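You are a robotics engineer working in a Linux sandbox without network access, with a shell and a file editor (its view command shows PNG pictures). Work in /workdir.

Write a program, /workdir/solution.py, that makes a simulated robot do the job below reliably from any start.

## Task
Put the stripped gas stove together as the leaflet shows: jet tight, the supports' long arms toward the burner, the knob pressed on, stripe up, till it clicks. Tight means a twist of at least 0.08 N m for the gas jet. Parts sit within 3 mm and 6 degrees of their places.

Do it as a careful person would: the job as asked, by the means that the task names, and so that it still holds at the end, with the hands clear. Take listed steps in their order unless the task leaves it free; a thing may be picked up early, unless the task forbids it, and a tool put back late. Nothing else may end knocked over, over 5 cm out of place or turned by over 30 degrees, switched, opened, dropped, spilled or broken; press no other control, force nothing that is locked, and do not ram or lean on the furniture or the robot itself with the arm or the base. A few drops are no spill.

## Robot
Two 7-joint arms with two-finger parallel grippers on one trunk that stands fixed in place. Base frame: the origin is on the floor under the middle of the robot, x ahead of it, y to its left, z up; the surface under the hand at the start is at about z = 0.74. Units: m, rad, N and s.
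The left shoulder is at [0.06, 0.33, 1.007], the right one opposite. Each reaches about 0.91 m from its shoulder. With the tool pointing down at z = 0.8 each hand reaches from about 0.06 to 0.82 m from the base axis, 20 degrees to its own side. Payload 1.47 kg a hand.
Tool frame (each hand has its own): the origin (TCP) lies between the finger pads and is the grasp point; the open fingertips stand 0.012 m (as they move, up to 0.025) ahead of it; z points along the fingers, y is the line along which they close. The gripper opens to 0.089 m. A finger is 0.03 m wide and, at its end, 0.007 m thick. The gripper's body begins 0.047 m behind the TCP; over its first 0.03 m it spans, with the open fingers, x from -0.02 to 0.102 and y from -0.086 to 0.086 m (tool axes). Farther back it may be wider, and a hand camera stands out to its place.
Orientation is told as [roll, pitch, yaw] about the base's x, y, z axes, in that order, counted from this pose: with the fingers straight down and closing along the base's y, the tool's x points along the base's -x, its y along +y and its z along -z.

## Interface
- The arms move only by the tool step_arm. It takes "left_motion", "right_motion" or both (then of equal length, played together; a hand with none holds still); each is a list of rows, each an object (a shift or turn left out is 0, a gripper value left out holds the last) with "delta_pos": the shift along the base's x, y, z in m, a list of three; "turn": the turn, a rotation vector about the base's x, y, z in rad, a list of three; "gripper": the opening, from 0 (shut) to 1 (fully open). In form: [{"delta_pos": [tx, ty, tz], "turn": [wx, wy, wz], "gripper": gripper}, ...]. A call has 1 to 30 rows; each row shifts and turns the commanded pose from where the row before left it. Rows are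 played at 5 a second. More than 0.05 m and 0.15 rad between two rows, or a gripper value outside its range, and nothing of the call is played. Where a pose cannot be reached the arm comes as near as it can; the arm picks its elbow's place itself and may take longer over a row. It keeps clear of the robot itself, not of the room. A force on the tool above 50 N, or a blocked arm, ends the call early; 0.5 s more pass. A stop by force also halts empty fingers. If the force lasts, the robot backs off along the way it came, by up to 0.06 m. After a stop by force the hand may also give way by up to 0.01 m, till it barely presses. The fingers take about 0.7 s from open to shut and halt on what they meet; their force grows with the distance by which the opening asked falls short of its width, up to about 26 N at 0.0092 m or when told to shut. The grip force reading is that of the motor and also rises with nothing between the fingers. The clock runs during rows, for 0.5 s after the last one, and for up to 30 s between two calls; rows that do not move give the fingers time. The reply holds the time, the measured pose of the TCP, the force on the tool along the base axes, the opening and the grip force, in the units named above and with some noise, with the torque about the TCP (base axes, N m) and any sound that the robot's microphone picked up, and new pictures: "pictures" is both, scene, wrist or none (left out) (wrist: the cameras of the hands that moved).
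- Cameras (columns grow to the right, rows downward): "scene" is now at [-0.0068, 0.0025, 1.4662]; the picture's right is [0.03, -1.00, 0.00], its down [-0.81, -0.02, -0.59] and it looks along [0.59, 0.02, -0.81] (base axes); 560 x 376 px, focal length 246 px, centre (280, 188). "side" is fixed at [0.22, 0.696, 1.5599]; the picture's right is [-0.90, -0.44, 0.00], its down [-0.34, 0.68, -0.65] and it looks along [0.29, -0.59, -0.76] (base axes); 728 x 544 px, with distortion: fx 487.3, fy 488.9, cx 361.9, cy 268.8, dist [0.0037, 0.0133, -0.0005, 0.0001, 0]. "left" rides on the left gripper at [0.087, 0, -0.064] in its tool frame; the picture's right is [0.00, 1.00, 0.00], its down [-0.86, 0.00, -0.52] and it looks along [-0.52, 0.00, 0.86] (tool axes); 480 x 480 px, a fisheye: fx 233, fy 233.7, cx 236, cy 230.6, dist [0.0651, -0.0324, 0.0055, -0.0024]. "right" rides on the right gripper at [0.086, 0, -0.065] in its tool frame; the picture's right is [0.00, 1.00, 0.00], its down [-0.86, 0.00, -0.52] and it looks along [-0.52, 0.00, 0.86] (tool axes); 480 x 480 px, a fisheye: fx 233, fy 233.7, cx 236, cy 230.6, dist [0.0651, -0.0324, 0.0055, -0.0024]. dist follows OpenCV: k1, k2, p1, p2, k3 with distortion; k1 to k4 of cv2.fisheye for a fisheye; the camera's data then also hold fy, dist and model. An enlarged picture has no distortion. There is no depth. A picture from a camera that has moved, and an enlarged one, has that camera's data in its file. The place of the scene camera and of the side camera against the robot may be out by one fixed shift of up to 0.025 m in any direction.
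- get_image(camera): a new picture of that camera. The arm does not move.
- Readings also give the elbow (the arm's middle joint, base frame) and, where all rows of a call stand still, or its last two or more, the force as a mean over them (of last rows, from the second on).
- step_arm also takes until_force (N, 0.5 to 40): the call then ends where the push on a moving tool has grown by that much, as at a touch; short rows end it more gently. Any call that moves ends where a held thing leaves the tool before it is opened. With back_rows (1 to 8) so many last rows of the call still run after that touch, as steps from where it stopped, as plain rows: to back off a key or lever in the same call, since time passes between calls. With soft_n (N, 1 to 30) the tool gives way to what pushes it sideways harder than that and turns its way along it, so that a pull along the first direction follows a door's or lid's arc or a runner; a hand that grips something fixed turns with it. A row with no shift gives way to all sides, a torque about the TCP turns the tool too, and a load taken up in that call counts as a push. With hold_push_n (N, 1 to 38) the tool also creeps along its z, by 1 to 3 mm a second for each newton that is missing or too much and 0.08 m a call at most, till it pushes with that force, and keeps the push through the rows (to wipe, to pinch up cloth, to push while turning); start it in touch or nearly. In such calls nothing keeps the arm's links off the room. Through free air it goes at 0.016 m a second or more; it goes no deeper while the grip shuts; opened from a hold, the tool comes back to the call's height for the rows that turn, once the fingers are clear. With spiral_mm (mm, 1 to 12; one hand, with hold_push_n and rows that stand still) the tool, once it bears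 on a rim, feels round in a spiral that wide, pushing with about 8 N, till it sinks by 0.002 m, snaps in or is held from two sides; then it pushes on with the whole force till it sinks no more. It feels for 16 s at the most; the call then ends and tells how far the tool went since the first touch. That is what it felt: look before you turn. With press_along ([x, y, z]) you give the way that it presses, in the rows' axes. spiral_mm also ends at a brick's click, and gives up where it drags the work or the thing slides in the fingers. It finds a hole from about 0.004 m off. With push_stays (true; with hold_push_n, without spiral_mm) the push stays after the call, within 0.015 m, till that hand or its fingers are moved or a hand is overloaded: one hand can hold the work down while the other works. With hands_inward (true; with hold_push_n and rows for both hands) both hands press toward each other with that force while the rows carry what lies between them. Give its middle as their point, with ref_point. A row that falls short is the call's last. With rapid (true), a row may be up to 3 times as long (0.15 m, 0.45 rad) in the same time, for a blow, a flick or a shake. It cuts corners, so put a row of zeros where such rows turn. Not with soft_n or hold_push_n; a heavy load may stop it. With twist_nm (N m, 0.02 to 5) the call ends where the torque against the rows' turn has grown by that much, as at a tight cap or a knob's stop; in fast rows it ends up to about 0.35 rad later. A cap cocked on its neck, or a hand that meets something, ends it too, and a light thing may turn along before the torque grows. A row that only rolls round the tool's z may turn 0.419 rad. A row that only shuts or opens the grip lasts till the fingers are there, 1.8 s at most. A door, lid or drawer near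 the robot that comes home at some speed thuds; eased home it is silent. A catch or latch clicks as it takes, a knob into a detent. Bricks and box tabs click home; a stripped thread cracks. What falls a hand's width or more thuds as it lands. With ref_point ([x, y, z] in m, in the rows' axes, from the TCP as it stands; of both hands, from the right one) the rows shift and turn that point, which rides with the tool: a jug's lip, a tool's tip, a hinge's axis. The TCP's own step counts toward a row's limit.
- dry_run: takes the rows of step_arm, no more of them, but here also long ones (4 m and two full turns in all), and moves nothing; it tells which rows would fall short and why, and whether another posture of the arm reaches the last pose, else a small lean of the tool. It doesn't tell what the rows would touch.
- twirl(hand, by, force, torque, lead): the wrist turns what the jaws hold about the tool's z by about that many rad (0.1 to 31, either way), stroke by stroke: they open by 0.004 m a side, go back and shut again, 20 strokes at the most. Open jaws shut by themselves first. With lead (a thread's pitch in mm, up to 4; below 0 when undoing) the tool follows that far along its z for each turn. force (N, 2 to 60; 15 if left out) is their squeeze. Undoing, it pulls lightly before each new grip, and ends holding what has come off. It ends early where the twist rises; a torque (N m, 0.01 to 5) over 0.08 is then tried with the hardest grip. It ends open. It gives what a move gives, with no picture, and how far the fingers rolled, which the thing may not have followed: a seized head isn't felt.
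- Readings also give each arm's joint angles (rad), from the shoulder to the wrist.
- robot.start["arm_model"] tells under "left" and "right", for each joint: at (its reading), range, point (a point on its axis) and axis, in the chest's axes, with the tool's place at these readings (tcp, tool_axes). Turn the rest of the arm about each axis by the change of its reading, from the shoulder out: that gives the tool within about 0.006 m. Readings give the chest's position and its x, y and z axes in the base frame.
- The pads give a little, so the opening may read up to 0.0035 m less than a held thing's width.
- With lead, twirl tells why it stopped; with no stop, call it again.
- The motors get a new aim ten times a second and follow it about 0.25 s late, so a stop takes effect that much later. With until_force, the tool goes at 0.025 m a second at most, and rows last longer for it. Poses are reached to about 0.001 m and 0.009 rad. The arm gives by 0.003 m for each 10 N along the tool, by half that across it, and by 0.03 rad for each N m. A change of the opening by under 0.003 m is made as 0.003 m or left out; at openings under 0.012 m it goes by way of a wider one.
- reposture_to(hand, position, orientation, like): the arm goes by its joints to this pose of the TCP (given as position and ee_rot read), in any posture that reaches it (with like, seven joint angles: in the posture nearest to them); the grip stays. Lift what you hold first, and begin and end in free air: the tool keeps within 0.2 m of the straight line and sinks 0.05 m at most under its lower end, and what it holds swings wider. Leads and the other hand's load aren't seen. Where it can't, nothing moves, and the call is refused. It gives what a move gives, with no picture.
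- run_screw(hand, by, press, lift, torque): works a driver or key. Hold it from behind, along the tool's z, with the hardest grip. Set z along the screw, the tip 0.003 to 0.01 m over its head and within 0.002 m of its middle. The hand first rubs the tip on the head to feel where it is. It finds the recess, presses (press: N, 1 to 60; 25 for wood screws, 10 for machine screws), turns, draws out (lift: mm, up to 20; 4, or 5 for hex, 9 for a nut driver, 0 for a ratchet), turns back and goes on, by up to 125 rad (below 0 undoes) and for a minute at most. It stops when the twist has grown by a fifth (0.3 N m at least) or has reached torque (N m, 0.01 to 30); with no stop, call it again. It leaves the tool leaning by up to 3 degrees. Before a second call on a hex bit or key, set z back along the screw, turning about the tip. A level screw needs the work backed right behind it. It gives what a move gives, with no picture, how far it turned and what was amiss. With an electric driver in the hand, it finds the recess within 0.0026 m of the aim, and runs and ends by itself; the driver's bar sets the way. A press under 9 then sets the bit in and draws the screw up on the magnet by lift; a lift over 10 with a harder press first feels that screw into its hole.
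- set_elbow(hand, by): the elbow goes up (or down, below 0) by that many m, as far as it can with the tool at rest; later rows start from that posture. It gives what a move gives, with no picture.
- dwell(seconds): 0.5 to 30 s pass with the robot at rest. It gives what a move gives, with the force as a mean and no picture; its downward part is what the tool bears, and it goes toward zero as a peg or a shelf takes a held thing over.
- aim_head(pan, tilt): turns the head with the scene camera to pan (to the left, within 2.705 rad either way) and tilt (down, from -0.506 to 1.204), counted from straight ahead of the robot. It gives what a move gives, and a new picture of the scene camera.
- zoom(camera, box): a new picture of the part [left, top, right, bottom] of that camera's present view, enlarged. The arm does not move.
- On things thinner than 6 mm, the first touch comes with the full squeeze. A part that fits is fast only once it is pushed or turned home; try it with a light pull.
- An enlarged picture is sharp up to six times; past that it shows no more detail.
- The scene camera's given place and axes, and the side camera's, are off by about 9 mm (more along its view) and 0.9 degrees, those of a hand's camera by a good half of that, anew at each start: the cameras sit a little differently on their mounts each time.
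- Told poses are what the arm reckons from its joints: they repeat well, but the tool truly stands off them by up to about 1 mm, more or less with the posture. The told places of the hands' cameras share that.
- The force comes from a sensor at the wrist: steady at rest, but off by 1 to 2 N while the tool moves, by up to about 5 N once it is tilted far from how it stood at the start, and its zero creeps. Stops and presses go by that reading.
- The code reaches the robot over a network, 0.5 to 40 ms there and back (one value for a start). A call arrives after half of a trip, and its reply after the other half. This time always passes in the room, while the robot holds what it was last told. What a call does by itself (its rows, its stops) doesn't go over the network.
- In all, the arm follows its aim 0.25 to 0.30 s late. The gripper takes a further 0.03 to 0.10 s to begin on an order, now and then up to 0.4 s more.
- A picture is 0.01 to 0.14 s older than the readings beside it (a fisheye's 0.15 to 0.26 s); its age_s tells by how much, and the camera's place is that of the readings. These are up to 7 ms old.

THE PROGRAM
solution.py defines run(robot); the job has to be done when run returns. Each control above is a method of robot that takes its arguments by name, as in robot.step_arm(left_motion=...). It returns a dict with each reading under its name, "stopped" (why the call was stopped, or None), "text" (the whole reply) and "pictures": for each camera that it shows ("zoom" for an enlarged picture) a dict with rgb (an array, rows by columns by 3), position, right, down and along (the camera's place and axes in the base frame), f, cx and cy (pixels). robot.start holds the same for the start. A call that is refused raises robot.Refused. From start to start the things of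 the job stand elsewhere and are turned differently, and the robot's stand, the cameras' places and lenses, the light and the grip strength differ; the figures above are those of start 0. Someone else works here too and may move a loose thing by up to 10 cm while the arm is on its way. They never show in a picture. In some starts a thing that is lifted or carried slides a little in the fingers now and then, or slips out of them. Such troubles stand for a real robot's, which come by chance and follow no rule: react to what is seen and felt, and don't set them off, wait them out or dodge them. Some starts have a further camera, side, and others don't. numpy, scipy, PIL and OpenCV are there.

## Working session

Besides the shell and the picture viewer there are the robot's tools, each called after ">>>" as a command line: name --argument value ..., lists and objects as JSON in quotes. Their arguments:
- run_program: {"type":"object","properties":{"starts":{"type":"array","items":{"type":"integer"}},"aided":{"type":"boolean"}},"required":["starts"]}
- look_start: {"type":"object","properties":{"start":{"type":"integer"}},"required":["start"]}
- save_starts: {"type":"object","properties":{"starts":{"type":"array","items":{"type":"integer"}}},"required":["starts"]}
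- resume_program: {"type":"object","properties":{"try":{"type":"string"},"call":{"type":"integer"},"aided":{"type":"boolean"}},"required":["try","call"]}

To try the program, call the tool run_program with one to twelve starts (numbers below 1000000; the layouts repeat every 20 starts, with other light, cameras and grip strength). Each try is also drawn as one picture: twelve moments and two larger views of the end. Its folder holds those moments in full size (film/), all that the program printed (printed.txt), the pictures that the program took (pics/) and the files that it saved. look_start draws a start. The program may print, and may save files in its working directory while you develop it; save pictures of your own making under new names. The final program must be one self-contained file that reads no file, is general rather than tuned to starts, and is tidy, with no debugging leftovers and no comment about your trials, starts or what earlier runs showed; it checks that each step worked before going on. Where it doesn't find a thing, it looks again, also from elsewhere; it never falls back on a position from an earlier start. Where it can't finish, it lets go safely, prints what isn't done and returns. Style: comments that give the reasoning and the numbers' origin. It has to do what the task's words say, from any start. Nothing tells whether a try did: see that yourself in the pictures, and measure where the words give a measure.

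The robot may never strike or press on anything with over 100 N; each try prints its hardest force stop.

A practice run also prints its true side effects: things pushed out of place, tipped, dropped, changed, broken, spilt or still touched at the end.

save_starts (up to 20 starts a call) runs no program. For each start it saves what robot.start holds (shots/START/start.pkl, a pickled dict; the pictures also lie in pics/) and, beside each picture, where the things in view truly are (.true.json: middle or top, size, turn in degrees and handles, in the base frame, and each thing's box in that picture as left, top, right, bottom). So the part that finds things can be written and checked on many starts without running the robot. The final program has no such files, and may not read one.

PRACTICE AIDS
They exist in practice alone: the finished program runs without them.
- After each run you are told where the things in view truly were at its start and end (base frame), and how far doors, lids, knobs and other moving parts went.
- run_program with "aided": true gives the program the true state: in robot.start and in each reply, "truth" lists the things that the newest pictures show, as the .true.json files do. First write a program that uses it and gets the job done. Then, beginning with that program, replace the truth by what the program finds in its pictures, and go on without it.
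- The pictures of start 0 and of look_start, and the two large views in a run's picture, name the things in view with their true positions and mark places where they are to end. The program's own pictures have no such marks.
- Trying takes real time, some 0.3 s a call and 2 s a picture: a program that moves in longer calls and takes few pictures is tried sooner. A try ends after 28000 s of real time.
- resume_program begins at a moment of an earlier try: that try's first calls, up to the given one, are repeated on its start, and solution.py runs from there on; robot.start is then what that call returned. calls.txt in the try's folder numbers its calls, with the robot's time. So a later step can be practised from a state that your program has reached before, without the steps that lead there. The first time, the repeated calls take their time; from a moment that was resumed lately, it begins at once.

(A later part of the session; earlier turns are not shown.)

```bash
cd /workdir && cat src/f_job.py; cat dev/mk.sh dev/mkdev.sh dev/h.py dev/h2.py dev/j2.py dev/sum.sh
```

```text
# ---------------------------------------------------------------------------
# The job, in the leaflet's order.
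# ---------------------------------------------------------------------------

class Job(Hands):
    def __init__(self, robot):
        super().__init__(robot)
        self.robot = robot
        # Big things first: their bulk then keeps smaller ones from being seen in them.
        self.stove, _, self.pan, self.cover, self.rack, self.knob, self.crown, self.cup, self.cap, self.igniter, self.jet = (
            self.add(name, kind) for name, kind in (
                ("stove", STOVE), ("leaflet", LEAFLET), ("drip pan", PAN), ("cover", COVER), ("rack", RACK), ("knob", KNOB),
                ("crown", CROWN), ("cup", CUP), ("cap", CAP), ("igniter", IGNITER), ("jet", JET)))
        self.supports = []

    def steps(self):
        stove = self.stove
        return [
            ("finding the parts", self.look_around),
            # The jet rests on the thread's start about 4 mm up, and the knob on its catch 1.5 mm out.
            ("jet", lambda: self.bring(self.jet, Seat(stove, shift(z=30 * MM), 9, sure=0, short=3.8), self.screw)),
            ("igniter", lambda: self.bring(self.igniter, Seat(stove, shift(41 * MM, 0, 22 * MM), 19))),
            ("drip pan", lambda: self.bring(self.pan, Seat(stove, shift(z=53 * MM), 34))),
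            ("cup", lambda: self.bring(self.cup, Seat(self.pan, shift(z=-23 * MM), 39))),
            ("crown", lambda: self.bring(self.crown, Seat(self.cup, shift(z=44.5 * MM), 7))),
            ("cap", lambda: self.bring(self.cap, Seat(self.crown, shift(z=10 * MM), 6))),
            ("supports", self.fit_supports),
            ("cover", lambda: self.bring(self.cover, Seat(stove, shift(153.2 * MM, 0, 70 * MM), 8))),
            ("knob", lambda: self.bring(self.knob, Seat(stove, shift(146.8 * MM, -133.5 * MM, 41.3 * MM), 10, sure=0,
                                                        short=1.5, out=-Y, mark=self.cover), self.click))]

    def look_around(self):
        self.wake()
        self.survey()
        for thing in (self.stove, self.rack):
            if thing.pose is None:
                raise Stuck(f"the {thing.name} isn't to be found")
        self.stove.fitted = True
        arm = self.stand_over(self.rack.pose[0, 3] - 0.15, self.rack.pose[1, 3])
        for slot in RACK_SLOTS:  # which way round each support stands in it
            support, pose = Thing("support", SUPPORT), self.rack.pose @ slot
            pose, share = match(SUPPORT, pose, self.pictures(arm, support, pose, 15 * MM), 15 * MM, guises=2)
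            support.pose = pose if share > FOUND else None
            self.supports.append(support)
        self.things += self.supports
        for thing in self.things:
            if thing.pose is None and thing.kind is not LEAFLET:
                self.find(thing)

    def see_stove(self):
        """Look whether the stove still stands where it did, and else where it has been pushed."""
        top = self.pan if self.pan.fitted else self.stove
        arm = self.stand_over(top.pose[0, 3] - 0.1, top.pose[1, 3])
        if not (self.measure(arm, top, 8 * MM) or self.measure(arm, top, 0.11)):
            raise Stuck("the stove isn't to be found")

    def attempt(self, thing, seat, finish=None):
        """Bring the part to its seat and see that it sits there; else look where it is now."""
        try:
            plan = self.plan(thing, thing.pose, seat)
            relay = None if plan.arm else self.relay(thing, seat)
            if not (plan.arm or relay):
                raise Stuck(f"no hand can bring the {thing.name} to its place")
            _, arm, _, grasp, way = plan if plan.arm else relay[-1]
            # With the hand turned as it will be at the seat, the camera's small errors there
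            # and at the part cancel; and the part needn't be carried about for a look.
            self.sight(arm, seat, seat.hover() @ way @ grasp)
            if plan.arm:
                self.take(thing, plan)
            else:
                self.pass_over(thing, *relay)
            self.put(arm, seat, way)
            if finish:
                finish(arm, seat)  # this tries the part by touch
            self.let_go(arm)
            if not finish:
                self.check(arm, thing, seat, way)
            thing.fitted = True
            return True
        except Lost as trouble:
            print(f"Looking again: {trouble}.")
            self.clear_hands()
            self.see_stove()
            self.find(thing)
            return False

    def bring(self, thing, seat, finish=None):
        if not any(self.attempt(thing, seat, finish) for _ in range(8)):
            raise Stuck(f"the {thing.name} got lost again and again")

    def fit_supports(self):
        """The slot farthest from the rack comes first, while the nearer ones are free as stepping
        stones. A support that has fallen comes before those that it may lie against."""
        seats = sorted((Seat(self.pan, slot, 13, sure=9) for slot in SLOTS),
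                       key=lambda seat: gap(seat.pose(), self.rack.pose)[0])
        for _ in range(16):
            fallen = [support for support in self.supports if not support.standing]
            support, stops = self.way_to(seats[-1], fallen or self.supports, seats[:-1])
            if all(self.attempt(support, stop) for stop in stops):
                self.supports.remove(support)
                seats.pop()
            if not seats:
                return
        raise Stuck(f"{len(seats)} of them are missing")

    def screw(self, arm, seat):
        """Run the jet down its thread (some 4 turns of 1 mm) and tighten it."""
        hold = arm.load.hold
        arm.load.width = 0.0  # the fingers open between strokes
        arm.grip(hold.opening)
        # 0.13 N m is well over the 0.08 asked for, and about what the pads hold before they slip.
        for torque in [0.13] * 6 + [0.1] * 2:
            # The strokes wander by a millimetre or two, so the open fingers are set back on the stud's axis.
            centred = seat.pose(2 * MM) @ HOLDS[JET][0].grasp(0, 0)
            arm.move(centred @ turn(-Z * wrap(yaw_of(arm.pose) - yaw_of(centred))))
            reply = arm.read(self.robot.twirl(hand=arm.side, by=8, force=20, torque=torque, lead=1.0))
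            arm.aim = arm.pose
            if "torque asked for" in reply["text"]:
                return
        self.let_go(arm)
        raise Lost("the jet doesn't come tight")

    def steady(self, arm):
        """Press the stove down through its cover, in line with the knob: by itself it slides at about 11 N."""
        spots = [self.cover.pose[:3, 3] + self.stove.pose[:3, :3] @ (0, y * MM, 14 * MM) for y in (70, 100)]
        poses = [flat(*spot, yaw) @ turn(Y * tilt) @ DOWN @ shift(z=-tip_lead(0) - 15.5 * MM * abs(math.tan(tilt)))
                 for spot in spots for yaw in np.arange(24) * math.tau / 24 for tilt in (0, 0.2, -0.2, 0.4, -0.4)]
        costs = arm.costs(poses, hand_balls(0), self.around(arm)) + [(angle_between(pose[:3, 2], -Z) / 0.2) ** 2 for pose in poses]
        if costs.min() == np.inf:
            raise Stuck("no hand reaches the stove to steady it")
        arm.grip(0)
        self.travel(arm, poses[costs.argmin()])
        if not arm.press(moved(arm.aim, -Z * 12 * MM), 4):
            raise Lost("the cover wasn't felt")
        any(arm.lean(-30 * Z) < 4 for _ in range(8))

    def click(self, arm, seat):
        """Push the knob straight on till it clicks (at about 17 N), then try it with a light pull."""
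        helper = self.other(arm)
        self.steady(helper)
        arm.heard.clear()
        for push in (10, 14, 18, 22, 25, 28, 30, 30, 30):
            arm.lean(push * seat.inward())
            if arm.heard:
                break
        clicked, home = bool(arm.heard), arm.pose
        any(arm.lean(-4 * seat.inward()) < 2 or gap(arm.pose, home)[0] > 3 * MM for _ in range(8))
        fast = gap(arm.pose, home)[0] < 3 * MM
        any(arm.lean(np.zeros(3)) < 2 for _ in range(4))
        helper.read(arm.reply)
        any(helper.lean(np.zeros(3)) < 4 for _ in range(6))
        helper.move(backed(helper.aim))
        if not (clicked and fast):
            raise Lost("the knob didn't click home")

    def clear_hands(self):
        """Draw the hands back from the work, an empty one first, and set down what they hold."""
        for arm in sorted(self.arms.values(), key=lambda arm: arm.load is not None):
            try:
                arm.rest()
                arm.aim = arm.pose
                if arm.load:
                    self.set_down(arm)
            except Lost as trouble:
                if arm.load:
                    raise
                print(f"On the way back {trouble}.")
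            if arm.room(arm.joints[None], arm.balls(), self.around(arm)).min() < 30 * MM:
                arm.grip(min(OPEN, arm.opening + 12 * MM))
                arm.move(backed(arm.aim))

    def leave(self):
        self.clear_hands()
        for arm in self.arms.values():
            self.park(arm)


def run(robot):
    job = Job(robot)
    steps = job.steps()
    try:
        while steps:
            steps[0][1]()
            steps.pop(0)
        print("The stove is together.")
    except (Stuck, robot.Refused) as trouble:
        print(f"Stopped: {trouble}. Not done: {', '.join(name for name, _ in steps)}.")
    try:
        job.leave()
    except (Stuck, robot.Refused) as trouble:
        print(f"The hands aren't parked: {trouble}.")
#!/bin/bash
cd /workdir; cat src/a_geom.py src/b_vision.py src/b1_colour.py src/b2_parts.py src/b3_fallen.py src/c_arm.py src/d_bench.py src/e_hands.py "$@" > solution.py
python3 -c "import ast;ast.parse(open('/workdir/solution.py').read())"; python3 -m pyflakes solution.py 2>/dev/null | head
#!/bin/bash
/workdir/dev/mk.sh src/f_job.py dev/h2.py dev/h.py dev/j2.py "$@"
# ---- dev harness: logs, overlays
import pickle,json,time,traceback
np.set_printoptions(suppress=True,linewidth=220,precision=2)
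LOG=open('log.txt','w',buffering=1); CNT=[0]; ST={'t':0,'truth':[],'calls':0}
def log(*a): print('[%d %.0f]'%(ST['calls'],ST['t']),*a,file=LOG)
def ps(p): return '(%.1f %.1f %.1f | %.1f %.1f %.1f)'%(*(p[:3,3]*1e3),*np.degrees(Rotation.from_matrix(p[:3,:3]).as_rotvec()))
def kname(shape): return [k for k,v in globals().items() if isinstance(v,Kind) and v.shape is shape][0] if shape is not FINGERS else 'FINGERS'
class Spy:
    def __init__(s,r): s.r=r; s.start=r.start; s.Refused=r.Refused
    def __getattr__(s,n):
        f=getattr(s.r,n)
        def g(**k):
            r=f(**k); ST['calls']+=1; ST['t']=r.get('time',ST['t'])
            if r.get('truth'): ST['truth']=r['truth']
            if n in('zoom','get_image'): return r
            known=[l for l in r['text'].split('\n') if l and not l.startswith(('left','right','time','chest','head'))]
            if r['stopped'] or known or n in('twirl','reposture_to'): log(n,{a:b for a,b in k.items() if a in('until_force','hold_push_n','by','spiral_mm','hand')},'|',' / '.join(known)[:400])
            return r
        return g
_refine=refine
def refine(shape,pose,views,spread,*a,**k):
    p,sh=_refine(shape,pose,views,spread,*a,**k); n=kname(shape)
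    if QUIET[0]: return p,sh
    if n=='FINGERS': log('mount share %.2f'%sh); return p,sh
    CNT[0]+=1; tag='%03d_%s'%(CNT[0],n)
    tr=[t for t in ST['truth'] if TN.get(t['name'])==n]; ts=''
    if tr:
        t=min(tr,key=lambda t:np.linalg.norm(np.array(t['centre'])-p[:3,3])); ts='T %s y%s t%s z%s'%(t['centre'],t['yaw'],t['tilt'],t['foot_top_z'][0])
    log(' fit',tag,'%.2f'%sh,ps(p),'d',(p[:3,3]-pose[:3,3])*1e3,ts)
    for i,v in enumerate(views):
        im=v.rgb[...,::-1].copy(); e=placed(p,shape.outline(p,v.eye)); e=e[v.shows(e[:,:3])] if len(e) else e
        for q in v.project(e[:,:3]): cv2.circle(im,tuple(int(round(x*16)) for x in q),14,(0,255,0),-1,cv2.LINE_AA,4)
        cv2.imwrite('o_%s_%d.jpg'%(tag,i),im,[1,90])
    pickle.dump((n,pose,p,spread,a,k,[(cv2.imencode('.png',v.rgb)[1],v.camera,v.focal,v.centre+0.5,[(b.pose,b.half,b.corner) for b in v.cover],np.packbits(v.valid)) for v in views],tr),open('f_%s.pkl'%tag,'wb'))
    return p,sh
TN={'stripped gas stove':'STOVE','gas jet':'JET','spark igniter':'IGNITER','drip pan':'PAN','burner cup':'CUP','burner crown':'CROWN','burner cap':'CAP','pan support':'SUPPORT','support rack':'RACK','canister bay cover':'COVER','gas knob':'KNOB','leaflet':'LEAFLET'}
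def spy(cls,name,after=None):
    f=getattr(cls,name)
    def g(self,*a,**k):
        r=f(self,*a,**k); after(self,r,*a,**k); return r
    setattr(cls,name,g)
spy(Hands,'see_load',lambda s,r,a:log('  load',ps(a.load.pose)))
spy(Arm,'press',lambda a,r,g,*x,**k:log('  press',r,x,'short',(a.pose[:3,3]-g[:3,3])*1e3,'F',a.force,'M',a.moment))
spy(Arm,'grip',lambda a,r,o:log('  grip %.1f -> %.1f'%(o*1e3,a.opening*1e3),'F',a.force))
spy(Bench,'go',lambda s,r,a,g,**k:log('travel',a.side,a.pose[:3,3]*1e3,'q',a.joints,'err %.1f'%(gap(a.pose,g)[0]*1e3)))
def packviews(views): return [(cv2.imencode('.png',v.rgb)[1],v.camera,v.focal,v.centre+0.5,[(b.pose,b.half,b.corner) for b in v.cover],np.packbits(v.valid)) for v in views]
_recognise=globals().get('recognise')
QUIET=[False]
def recognise(thing,views,blocks,*a):
    n=kname(thing.kind.shape); CNT[0]+=1; tag='%03d_%s'%(CNT[0],n); t0=time.time()
    tr=[t for t in ST['truth'] if TN.get(t['name'])==n]
    pickle.dump((n,thing.pose,thing.pose,[(b.pose,b.half,b.corner) for b in blocks],a,{},packviews(views),tr),open('x_%s.pkl'%tag,'wb'))
    if _recognise is None: return 0,None
    QUIET[0]=True; sc,p=_recognise(thing,views,blocks,*a); QUIET[0]=False
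    log(' examine',tag,'%.2f'%sc,p is not None and ps(p),'%.0fs'%(time.time()-t0),[(t['centre'],t['tilt']) for t in tr])
    return sc,p
def run(robot):
    robot=Spy(robot)
    try: job(robot)
    except Exception: log(traceback.format_exc()); print(traceback.format_exc()[-300:])
# ---- dev: wraps the real job
_run=run
def alltruth(robot,B):
    T={}
    for cam in('scene','left','right'):
        for t in robot.get_image(camera=cam).get('truth') or []: T[t['name'],tuple(t['centre'])]=t
    return list(T.values())
def tshort(t): return '%s%s y%s t%s z%s'%(t['name'],t['centre'],t['yaw'],t['tilt'],t['foot_top_z'])
_clear=Job.clear_hands
def clear(self):
    import sys
    e=sys.exc_info()[1]
    if e is not None: log('!!! TROUBLE',repr(e),[(a.side,a.pose[:3,3]*1e3,a.opening) for a in self.arms.values()])
    _clear(self)
    if e is not None:
        for t in alltruth(self.robot,self):
            if t['name'] in TN or 'board' in t['name'] or 'rest' in t['name']: log('     now',tshort(t))
Job.clear_hands=clear
_att=Job.attempt
def att(self,thing,seat,finish=None):
    log('=====',thing.name)
    pickle.dump((ST['calls'],[(t.name,t.pose,t.score,t.fitted,t in self.supports,t.standing) for t in self.things],{s:a.mount for s,a in self.arms.items()}),open('state_%03d.pkl'%ST['calls'],'wb'))
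    r=_att(self,thing,seat,finish)
    if r: log('  result',thing.name,ps(inverse(seat.pose())@thing.pose))
    return r
Job.attempt=att
spy(Hands,'put',lambda s,r,a,seat,way:log('  seated',a.load.thing.name,ps(inverse(seat.pose())@a.pose@a.load.pose)))
spy(Arm,'lean',lambda a,r,p:log('  lean',a.side,p,a.pose[:3,3]*1e3,'F',a.force-a.zero))
spy(Bench,'vantage',lambda s,r,a,g,t:log('  vantage',t.name,None if r is None else (r[:3,3]-g[:3,3])*1e3))
spy(Job,'look_around',lambda s,r:log('scores',{t.name:round(float(t.score),2) for t in s.things}))
spy(Job,'find',lambda s,r,t:log('found',t.name,t.pose is not None and ps(t.pose),t.score))
spy(Planner,'relay',lambda s,r,t,z:log('  relay',None if r is None else (r[0].arm.side,r[0].hold.width*1e3,round(r[0].cost,1),ps(r[0].grasp),'meet',ps(r[1]),r[2].hold.width*1e3,round(r[2].cost,1))))
def job(robot):
    pickle.dump(robot.start,open('start.pkl','wb'))
    _run(robot)
    for t in alltruth(robot,None):
        if t['name'] in TN: log('END',tshort(t))
#!/bin/bash
# compact per-attempt summary
grep -h "=====\|TROUBLE\|  held\|  bias\|seated\|result\|left the tool\|heard\|found\|grip 0.0 ->" $1/log.txt | sed -e 's/\[(.left.*//' -e 's/ F \[.*//' -e 's/the commanded pose.*//' | cut -c1-150
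```

```bash
cd /workdir && dev/mkdev.sh && wc -l solution.py
```

```text
1886 solution.py
```

>>> run_program --starts '[211]' --aided true

```text
start 211: the program ran to its end; ended at 1394 s after 925 calls; force stops 0; side effects: none; picture: runs/027_start211/film.png
truly, at the start (base frame, m): stripped gas stove middle [0.431, 0.24, 0.779], turned -90.0 degrees; spark igniter middle [0.269, 0.495, 0.78], turned -88.0 degrees; drip pan middle [0.512, 0.561, 0.754], turned 4.0 degrees; burner cup middle [0.548, -0.24, 0.766], turned -116.0 degrees; burner crown middle [0.264, 0.63, 0.756], turned -88.0 degrees; burner cap middle [0.31, -0.212, 0.748], turned -110.0 degrees; canister bay cover middle [0.48, -0.004, 0.753], turned -95.0 degrees; pan support middle [0.455, -0.138, 0.775], turned -83.0 degrees; pan support middle [0.495, -0.133, 0.775], turned -83.0 degrees; pan support middle [0.535, -0.128, 0.775], turned -83.0 degrees; pan support middle [0.574, -0.123, 0.775], turned -83.0 degrees; gas jet middle [0.267, 0.545, 0.757], turned -88.0 degrees; gas knob middle [0.288, -0.076, 0.768], turned -112.0 degrees; support rack middle [0.516, -0.138, 0.751], turned -83.0 degrees; knob rest middle [0.293, -0.078, 0.746], turned -112.0 degrees; heat cover middle [0.492, -0.4, 0.751], turned -90.0 degrees
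truly, at the end (base frame, m): stripped gas stove middle [0.43, 0.24, 0.779], turned -90.0 degrees; spark igniter middle [0.436, 0.22, 0.794], turned -162.0 degrees; drip pan middle [0.437, 0.261, 0.807], turned -90.0 degrees; burner cup middle [0.437, 0.261, 0.795], turned -54.0 degrees; burner crown middle [0.437, 0.261, 0.823], turned -150.0 degrees; burner cap middle [0.438, 0.261, 0.833], turned -55.0 degrees; canister bay cover middle [0.431, 0.109, 0.827], turned -91.0 degrees; pan support middle [0.378, 0.32, 0.823], turned 135.0 degrees; pan support middle [0.496, 0.321, 0.823], turned 45.0 degrees; pan support middle [0.377, 0.201, 0.823], turned -135.0 degrees; pan support middle [0.497, 0.202, 0.823], turned -45.0 degrees; gas jet middle [0.436, 0.261, 0.779], turned -117.0 degrees; gas knob middle [0.288, -0.076, 0.768], turned -112.0 degrees; upper baking plate middle [0.32, -0.557, 0.766], turned -90.0 degrees; burner parts board middle [0.266, 0.57, 0.753], turned -88.0 degrees; heat cover middle [0.492, -0.4, 0.751], turned -90.0 degrees
Looking again: the jet has moved.
Looking again: the stove has moved.
Looking again: the stove has moved.
Looking again: the stove has moved.
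Looking again: the stove has moved.
Looking again: the stove has moved.
Looking again: the stove has moved.
Looking again: the cover doesn't sit in its place.
Looking again: the stove has moved.
Stopped: the cover got lost again and again. Not done: cover, knob.
```

```bash
cd /workdir; cut -c1-210 runs/027_start211/log.txt | grep -v "travel\|^\[.*reposture" | awk 'NR<=150'
```

```text
[3 7]   grip 88.8 -> 88.8 F [ 0.  -0.4  0.4]
[11 13] mount share 0.97
[12 14]   grip 88.8 -> 88.8 F [-0.4  0.2  0.1]
[24 25] mount share 0.93
[35 39]  fit 001_STOVE 0.88 (437.9 260.4 739.9 | -0.0 -0.0 -90.0) d [ 0.12 -0.66 -0.11] T [0.431, 0.24, 0.779] y-90.0 t0 z0.74
[36 39]  fit 002_LEAFLET 0.64 (652.0 232.7 739.9 | -0.0 -0.0 -90.8) d [-0.04  0.95 -0.09] T [0.758, 0.231, 0.873] y-91.0 t0 z0.74
[38 39]  fit 003_PAN 0.89 (512.2 560.1 739.8 | -0.0 -0.0 3.7) d [ 0.11  0.45 -0.25] T [0.512, 0.561, 0.754] y4.0 t0 z0.74
[40 39]  fit 004_COVER 0.95 (481.1 -4.5 740.0 | -0.0 -0.0 84.9) d [ 0.28 -0.03  0.03] T [0.48, -0.004, 0.753] y-95.0 t0 z0.74
[41 39]  fit 005_RACK 0.90 (516.8 -138.5 740.1 | 0.0 0.0 97.4) d [-0.02  0.07  0.07] 
[47 51]  fit 006_LEAFLET 0.92 (665.6 221.0 740.0 | -0.0 -0.0 -91.0) d [ 0.12 -0.97  0.02] 
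[48 51]  fit 007_IGNITER 0.68 (269.7 495.1 748.0 | 0.0 -0.0 0.0) d [-0.04 -0.17 -0.02] T [0.269, 0.495, 0.78] y-88.0 t0 z0.748
[49 51]  fit 008_JET 1.00 (267.8 545.1 748.0 | -0.0 0.0 0.0) d [-0.06 -0.08 -0.  ] T [0.267, 0.545, 0.757] y-88.0 t0 z0.748
[58 62]  fit 009_KNOB 0.71 (302.6 -81.5 768.0 | 0.0 0.0 -112.0) d [0.04 0.12 0.02] T [0.288, -0.076, 0.768] y-112.0 t90 z0.749
[59 62]  fit 010_CUP 0.88 (548.9 -240.3 740.0 | -0.0 -0.0 -0.0) d [-0.04  0.07 -0.01] T [0.548, -0.24, 0.766] y-116.0 t0 z0.74
[60 62]  fit 011_CAP 0.88 (311.2 -212.1 740.0 | -0.0 -0.0 1.3) d [ 0.25 -0.   -0.02] T [0.31, -0.212, 0.748] y-110.0 t0 z0.74
[65 67]  fit 012_IGNITER 0.00 (852.7 8.5 748.0 | 0.0 0.0 0.0) d [0. 0. 0.] T [0.269, 0.495, 0.78] y-88.0 t0 z0.748
[66 67]  fit 013_IGNITER 0.00 (861.0 -65.6 748.0 | 0.0 0.0 0.0) d [0. 0. 0.] T [0.269, 0.495, 0.78] y-88.0 t0 z0.748
[67 67]  fit 014_IGNITER 0.00 (861.3 -21.4 748.0 | 0.0 0.0 0.0) d [0. 0. 0.] T [0.269, 0.495, 0.78] y-88.0 t0 z0.748
[76 78]  fit 015_CROWN 0.71 (264.5 629.7 748.0 | -0.0 -0.0 1.9) d [-0.17 -0.12 -0.03] T [0.264, 0.63, 0.756] y-88.0 t0 z0.748
[84 89]  fit 016_SUPPORT 0.85 (576.1 -129.7 748.1 | -0.0 0.0 -82.6) d [-0.16  0.12  0.02] T [0.574, -0.123, 0.775] y-83.0 t0 z0.748
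[85 89]  fit 017_SUPPORT 0.83 (536.5 -134.8 748.0 | -0.0 0.0 -82.7) d [-0.11  0.17 -0.06] T [0.535, -0.128, 0.775] y-83.0 t0 z0.748
[86 89]  fit 018_SUPPORT 0.69 (496.8 -139.9 748.0 | -0.0 0.0 -82.6) d [-0.19 -0.15 -0.04] T [0.495, -0.133, 0.775] y-83.0 t0 z0.748
[87 89]  fit 019_SUPPORT 0.77 (457.3 -145.0 748.0 | -0.0 0.0 -82.5) d [-0.05 -0.12 -0.09] T [0.455, -0.138, 0.775] y-83.0 t0 z0.748
[87 89] scores {'stove': 0.88, 'leaflet': 0.88, 'drip pan': 0.83, 'cover': 0.95, 'rack': 0.89, 'knob': 0.7, 'crown': 0.7, 'cup': 0.88, 'cap': 0.88, 'igniter': 0.56, 'jet': 0.93, 'support': 0.0}
[87 89] ===== jet
[87 89]   vantage stove [0. 0. 0.]
[97 105]  fit 020_STOVE 0.92 (436.9 260.8 740.1 | -0.0 0.0 -89.8) d [ 0.09 -0.2   0.23] T [0.431, 0.24, 0.779] y-90.0 t0 z0.74
[98 106]   grip 28.0 -> 27.5 F [-0.2 -0.4  0.4]
[106 117]  fit 021_JET 0.87 (267.4 545.9 748.2 | -0.0 -0.0 0.0) d [0.13 0.29 0.2 ] T [0.267, 0.545, 0.757] y-88.0 t0 z0.748
[108 121]   press False (6, 0.004) short [ 0.27 -0.57 -0.19] F [ 0.2 -0.6  0.2] M [0.09 0.02 0.  ]
[110 122]  fit 022_JET 0.00 (267.4 545.9 748.2 | -0.0 -0.0 0.0) d [0. 0. 0.] T [0.279, 0.573, 0.757] y-84.0 t0 z0.748
[110 122] !!! TROUBLE Lost('the jet has moved') [('left', array([267.8, 545.5, 776.3]), 0.0275), ('right', array([ 299.9, -449.8, 1080.2]), 0.0888)]
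[112 124]   grip 39.5 -> 39.7 F [ 0.2 -0.4  0.2]
[117 126]      now stripped gas stove[0.431, 0.24, 0.779] y-90.0 t0 z[0.74, 0.818]
[117 126]      now spark igniter[0.269, 0.495, 0.78] y-88.0 t0 z[0.748, 0.813]
[117 126]      now drip pan[0.512, 0.561, 0.754] y4.0 t0 z[0.74, 0.767]
[117 126]      now burner cup[0.548, -0.24, 0.766] y-116.0 t0 z[0.74, 0.791]
[117 126]      now burner crown[0.264, 0.63, 0.756] y-88.0 t0 z[0.748, 0.764]
[117 126]      now burner cap[0.31, -0.212, 0.748] y-110.0 t0 z[0.74, 0.757]
[117 126]      now canister bay cover[0.48, -0.004, 0.753] y-95.0 t0 z[0.74, 0.766]
[117 126]      now pan support[0.455, -0.138, 0.775] y-83.0 t0 z[0.748, 0.803]
[117 126]      now pan support[0.495, -0.133, 0.775] y-83.0 t0 z[0.748, 0.803]
[117 126]      now pan support[0.535, -0.128, 0.775] y-83.0 t0 z[0.748, 0.803]
[117 126]      now pan support[0.574, -0.123, 0.775] y-83.0 t0 z[0.748, 0.803]
[117 126]      now gas jet[0.279, 0.573, 0.757] y-84.0 t0 z[0.748, 0.766]
[117 126]      now gas knob[0.288, -0.076, 0.768] y-112.0 t90 z[0.749, 0.788]
[117 126]      now burner parts board[0.266, 0.57, 0.753] y-88.0 t0 z[0.74, 0.766]
[122 131]  fit 023_STOVE 0.92 (438.1 260.5 739.8 | -0.0 0.0 -90.1) d [ 0.14  0.06 -0.28] T [0.431, 0.24, 0.779] y-90.0 t0 z0.74
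[135 147]  examine 024_JET 0.91 (280.1 572.9 748.2 | -0.1 -0.4 58.5) 6s [([0.279, 0.573, 0.757], 0)]
[135 147] found jet (280.1 572.9 748.2 | -0.1 -0.4 58.5) 0.9302095822578296
[135 147] ===== jet
[135 147]   vantage stove [0. 0. 0.]
[141 162]  fit 025_STOVE 0.89 (436.8 261.0 740.2 | -0.0 0.0 -89.9) d [-0.17 -0.07  0.37] T [0.431, 0.24, 0.779] y-90.0 t0 z0.74
[142 164]   grip 28.0 -> 27.5 F [-0.3 -0.2  0.4]
[151 174]  fit 026_JET 0.96 (279.1 573.2 747.7 | -0.2 0.0 56.6) d [ 0.39 -0.43  0.86] T [0.279, 0.573, 0.757] y-84.0 t0 z0.748
[153 177]   press False (6, 0.004) short [-0.28  0.14  0.  ] F [-0.5 -0.4  0.7] M [ 0.05 -0.08  0.  ]
[155 179]   grip 0.0 -> 16.0 F [-0.4 -0.2  0.7]
[157 182]   press False (15, 0.004) short [-0.24 -0.28  0.2 ] F [-0.2 -0.5  0.4] M [ 0.09 -0.04  0.  ]
[164 198] step_arm {'until_force': 4} | stopped in row 29 (left hand): the force on the tool changed by as much as was asked; the commanded pose now lies on the row's line, as far along as the tool got
[164 198]   press True (4,) short [ 0.13 -0.05  8.49] F [ 0.1 -0.1  0.7] M [ 0.02  0.01 -0.01]
[164 198]   seated jet (-0.1 0.1 3.5 | 0.2 0.2 120.2)
[165 198]   grip 28.0 -> 27.9 F [ 0.2 -0.2  0.8]
[167 236] twirl {'hand': 'left', 'by': 8} | fingers rolled: 7.994 / strokes: 4
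[169 265] twirl {'hand': 'left', 'by': 8} | fingers rolled: 7.994 / strokes: 4
[171 302] twirl {'hand': 'left', 'by': 8} | fingers rolled: 7.994 / strokes: 4
[173 316] twirl {'hand': 'left', 'by': 8} | fingers rolled: 0.698 / strokes: 2 / stopped: the twist at the wrist rose to the torque asked for
[174 318]   grip 28.0 -> 27.9 F [ 0.  -0.1  1. ]
[176 320]   result jet (0.3 -0.1 1.6 | 0.3 -0.2 -176.8)
[176 320] ===== igniter
[176 320]   vantage stove [0. 0. 0.]
[181 324]  fit 027_STOVE 0.83 (436.0 260.6 740.0 | -0.1 0.0 -89.9) d [-0.02 -0.09 -0.2 ] T [0.43, 0.24, 0.779] y-90.0 t0 z0.74
[182 326]   grip 26.0 -> 24.8 F [ 0.1 -0.4  0.8]
[190 334]  fit 028_IGNITER 0.86 (269.6 495.5 748.1 | -0.0 -0.0 -0.4) d [-0.11 -0.14  0.1 ] T [0.269, 0.495, 0.78] y-88.0 t0 z0.748
[192 338]   press False (6, 0.004) short [-0.21  0.13  0.2 ] F [ 0.  -0.4  1.1] M [0.04 0.   0.  ]
[194 339]  fit 029_IGNITER 0.72 (269.0 495.5 748.0 | -0.0 -0.0 -0.4) d [-0.63  0.08 -0.11] T [0.269, 0.495, 0.78] y-88.0 t0 z0.748
[195 340]   grip 0.0 -> 12.0 F [ 0.  -0.3  1. ]
[197 343]   press False (15, 0.004) short [ 0.2   0.22 -0.35] F [-0.1 -0.5  0.6] M [ 0.07 -0.02 -0.01]
[204 361] step_arm {'until_force': 4} | stopped in row 13 (left hand): the force on the tool changed by as much as was asked; the commanded pose now lies on the row's line, as far along as the tool got
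[204 361]   press True (4,) short [0.89 0.59 4.96] F [ 0.  -0.5  0.8] M [ 0.05  0.01 -0.01]
[204 361]   seated igniter (-0.7 0.7 -0.0 | -0.2 0.2 15.1)
[205 362]   grip 26.0 -> 25.6 F [ 0.2 -0.4  0.8]
[214 369]  fit 030_IGNITER 0.89 (436.7 220.0 762.3 | -0.1 0.0 -73.8) d [ 0.04 -0.11  0.24] T [0.436, 0.22, 0.794] y-162.0 t0 z0.762
[214 369]  fit 031_IGNITER 0.93 (436.8 219.8 762.2 | -0.1 -0.3 -74.2) d [ 0.15 -0.17 -0.06] T [0.436, 0.22, 0.794] y-162.0 t0 z0.762
[214 369]   result igniter (-0.4 0.5 0.2 | -0.0 -0.0 16.1)
[214 369] ===== drip pan
[214 369]   vantage stove [0. 0. 0.]
[219 373]  fit 032_STOVE 0.89 (436.1 260.9 739.8 | -0.1 0.0 -89.9) d [ 0.01 -0.01 -0.19] T [0.43, 0.24, 0.779] y-90.0 t0 z0.74
[220 374]   grip 63.2 -> 63.6 F [ 0.2 -0.3  0.5]
[231 385]  fit 033_PAN 0.86 (512.0 560.4 740.5 | -0.1 -0.1 3.6) d [0.48 0.35 0.74] T [0.512, 0.561, 0.754] y4.0 t0 z0.74
[233 389]   press False (6, 0.004) short [-0.4   0.24 -0.2 ] F [-0.1  0.1  0.5] M [-0.03 -0.03  0.  ]
[236 390]  fit 034_PAN 0.84 (511.6 561.0 740.3 | -0.1 -0.1 3.5) d [-0.39  0.61 -0.2 ] T [0.512, 0.561, 0.754] y4.0 t0 z0.74
[237 392]   grip 0.0 -> 50.0 F [-0.5 -0.2  0.8]
[239 395]   press False (15, 0.004) short [0.4  0.07 0.  ] F [ 0.1 -0.3 -1.6] M [ 0.04  0.   -0.01]
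[246 416] step_arm {'until_force': 4} | stopped in row 28 (left hand): the force on the tool changed by as much as was asked; the commanded pose now lies on the row's line, as far along as the tool got
[246 416]   press True (4,) short [0.38 0.07 5.78] F [ 0.3  0.1 -1.5] M [-0.02  0.05  0.  ]
[246 416]   seated drip pan (-0.0 0.4 0.8 | 0.0 -0.0 0.0)
[247 417]   grip 63.2 -> 62.8 F [0.3 0.1 0.5]
[258 424]  fit 035_PAN 0.84 (436.9 261.2 793.2 | -0.1 0.0 -90.1) d [ 0.18 -0.33  0.36] T [0.437, 0.261, 0.807] y-90.0 t0 z0.793
[258 424]  fit 036_PAN 0.84 (436.9 261.2 793.2 | -0.2 -0.0 -90.0) d [ 0.01 -0.03  0.02] T [0.437, 0.261, 0.807] y-90.0 t0 z0.793
[258 424]   result drip pan (-0.3 0.8 0.4 | -0.0 -0.0 -0.1)
[258 424] ===== cup
[258 424]   vantage drip pan [0. 0. 0.]
[268 443]  fit 037_PAN 0.72 (436.8 261.3 792.9 | -0.1 0.0 -90.0) d [-0.12  0.08 -0.28] T [0.437, 0.261, 0.807] y-90.0 t0 z0.793
[269 444]   grip 68.0 -> 68.0 F [ 0.3  0.1 -0.1]
[277 454]  fit 038_CUP 0.93 (548.2 -240.2 741.0 | -0.0 -0.0 -2.6) d [0.3  0.17 1.05] T [0.548, -0.24, 0.766] y-116.0 t0 z0.74
[279 457]   press False (6, 0.004) short [-0.6  -0.11  0.71] F [0.2 0.  0.3] M [-0.02  0.05  0.02]
[281 458]  fit 039_CUP 0.53 (548.0 -240.0 740.7 | -0.0 -0.0 -1.1) d [-0.14  0.12 -0.33] T [0.548, -0.24, 0.766] y-116.0 t0 z0.74
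[282 460]   grip 0.0 -> 55.6 F [ 0.1 -0.1 -0.1]
[284 463]   press False (15, 0.004) short [ 0.1  -0.16  0.71] F [ 0.  -0.1 -0.8] M [0.   0.02 0.01]
[292 486] step_arm {'until_force': 4} | stopped in row 4 (right hand): the force on the tool changed by as much as was asked; the commanded pose now lies on the row's line, as far along as the tool got
[292 486]   press True (4,) short [-0.    0.53  6.04] F [ 0.8 -0.2  0.2] M [0.02 0.12 0.03]
[292 486]   seated cup (-0.6 0.1 1.0 | 0.2 -0.1 150.3)
[293 487]   grip 68.0 -> 68.0 F [ 0.7 -0.3  0.1]
[302 494]  fit 040_CUP 0.85 (437.0 261.1 769.9 | 0.0 0.1 59.1) d [ 0.2  -0.21 -0.03] T [0.437, 0.261, 0.796] y-53.0 t0 z0.77
[302 494]  fit 041_CUP 0.84 (436.8 261.2 769.8 | 0.3 0.2 59.4) d [-0.16  0.09 -0.05] T [0.437, 0.261, 0.796] y-53.0 t0 z0.77
[302 494]   result cup (0.2 0.2 -0.0 | 0.0 0.0 149.1)
[302 494] ===== crown
[302 494]   vantage cup [0. 0. 0.]
[311 511]  fit 042_CUP 0.97 (437.4 261.1 770.1 | 0.0 0.1 59.1) d [-0.09  0.02  0.25] T [0.437, 0.261, 0.796] y-53.0 t0 z0.77
[312 512]   grip 70.0 -> 69.9 F [ 0.2 -0.3  0.8]
[321 522]  fit 043_CROWN 0.71 (263.7 630.6 747.8 | -0.0 -0.0 0.9) d [ 0.19 -0.13 -0.21] T [0.264, 0.63, 0.756] y-88.0 t0 z0.748
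[323 526]   press False (6, 0.004) short [ 0.05 -0.16 -0.15] F [0.2 0.1 0.8] M [-0.02  0.03  0.  ]
[325 526]  fit 044_CROWN 0.74 (263.7 630.4 747.8 | -0.0 -0.0 0.9) d [ 0.09 -0.16  0.07] T [0.264, 0.63, 0.756] y-88.0 t0 z0.748
[326 528]   grip 0.0 -> 56.5 F [0.6 0.1 0.9]
[328 531]   press False (15, 0.004) short [0.03 0.17 0.78] F [0.4 0.  0.2] M [-0.01  0.05  0.  ]
[335 547] step_arm {'until_force': 4} | stopped in row 30 (left hand): the force on the tool changed by as much as was asked; the commanded pose now lies on the row's line, as far along as the tool got
[335 547]   press True (4,) short [0.09 0.21 5.14] F [0.4 0.1 0.9] M [-0.04  0.04  0.  ]
[335 547]   seated crown (0.3 0.0 0.1 | 0.2 -0.2 -119.9)
[336 548]   grip 70.0 -> 69.9 F [0.2 0.3 1.1]
[345 555]  fit 045_CROWN 0.72 (437.5 261.1 814.9 | -0.1 0.1 -59.9) d [ 0.03 -0.03  0.29] T [0.438, 0.261, 0.823] y-149.0 t0 z0.815
[345 555]  fit 046_CROWN 0.71 (437.6 261.0 815.0 | -0.2 -0.2 -59.9) d [ 0.08 -0.11  0.12] T [0.438, 0.261, 0.823] y-149.0 t0 z0.815
[345 555]   result crown (-0.0 -0.0 0.3 | -0.0 -0.0 -119.0)
[345 555] ===== cap
[345 555]   vantage crown [0. 0. 0.]
[349 560]  fit 047_CROWN 0.71 (437.5 261.2 814.9 | -0.1 0.1 -59.8) d [ 0.01  0.15 -0.02] T [0.438, 0.261, 0.823] y-149.0 t0 z0.815
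[350 560]   grip 71.0 -> 69.9 F [ 0.2 -0.2  0.9]
[359 570]  fit 048_CAP 0.97 (310.2 -212.3 740.5 | 0.0 0.0 5.2) d [-0.08 -0.24  0.47] T [0.31, -0.212, 0.748] y-110.0 t0 z0.74
[361 574]   press False (6, 0.004) short [-0.46 -0.08 -0.05] F [ 0.2 -0.4  1.2] M [0.05 0.02 0.  ]
[363 575]  fit 049_CAP 0.99 (310.1 -212.2 740.2 | -0.0 0.0 3.1) d [-0.01  0.17 -0.28] T [0.31, -0.212, 0.748] y-110.0 t0 z0.74
[364 577]   grip 0.0 -> 58.8 F [ 0.2 -0.3  1.5]
[366 580]   press False (15, 0.004) short [-0.18  0.11  0.07] F [ 0.5  0.  -0.4] M [-0.01  0.08  0.  ]
[373 596] step_arm {'until_force': 4} | stopped in row 30 (left hand): the force on the tool changed by as much as was asked; the commanded pose now lies on the row's line, as far along as the tool got
[373 596]   press True (4,) short [0.56 0.1  5.38] F [0.1 0.2 1.4] M [-0.02  0.02  0.  ]
[373 596]   seated cap (0.2 0.5 0.4 | -0.1 0.1 119.9)
[374 597]   grip 71.0 -> 71.6 F [0.2 0.  1.2]
[383 604]  fit 050_CAP 0.93 (438.0 261.0 825.5 | 0.0 0.1 57.6) d [-0.   -0.2   0.58] T [0.438, 0.261, 0.833] y-55.0 t0 z0.825
[383 604]  fit 051_CAP 0.89 (438.1 260.9 825.6 | -0.3 0.1 59.9) d [ 0.1  -0.12  0.17] T [0.438, 0.261, 0.833] y-55.0 t0 z0.825
[383 604]   result cap (0.4 0.3 0.6 | -0.0 -0.0 117.4)
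[383 604] ===== support
[383 604]   vantage drip pan [ 0.  0. 50.]
```

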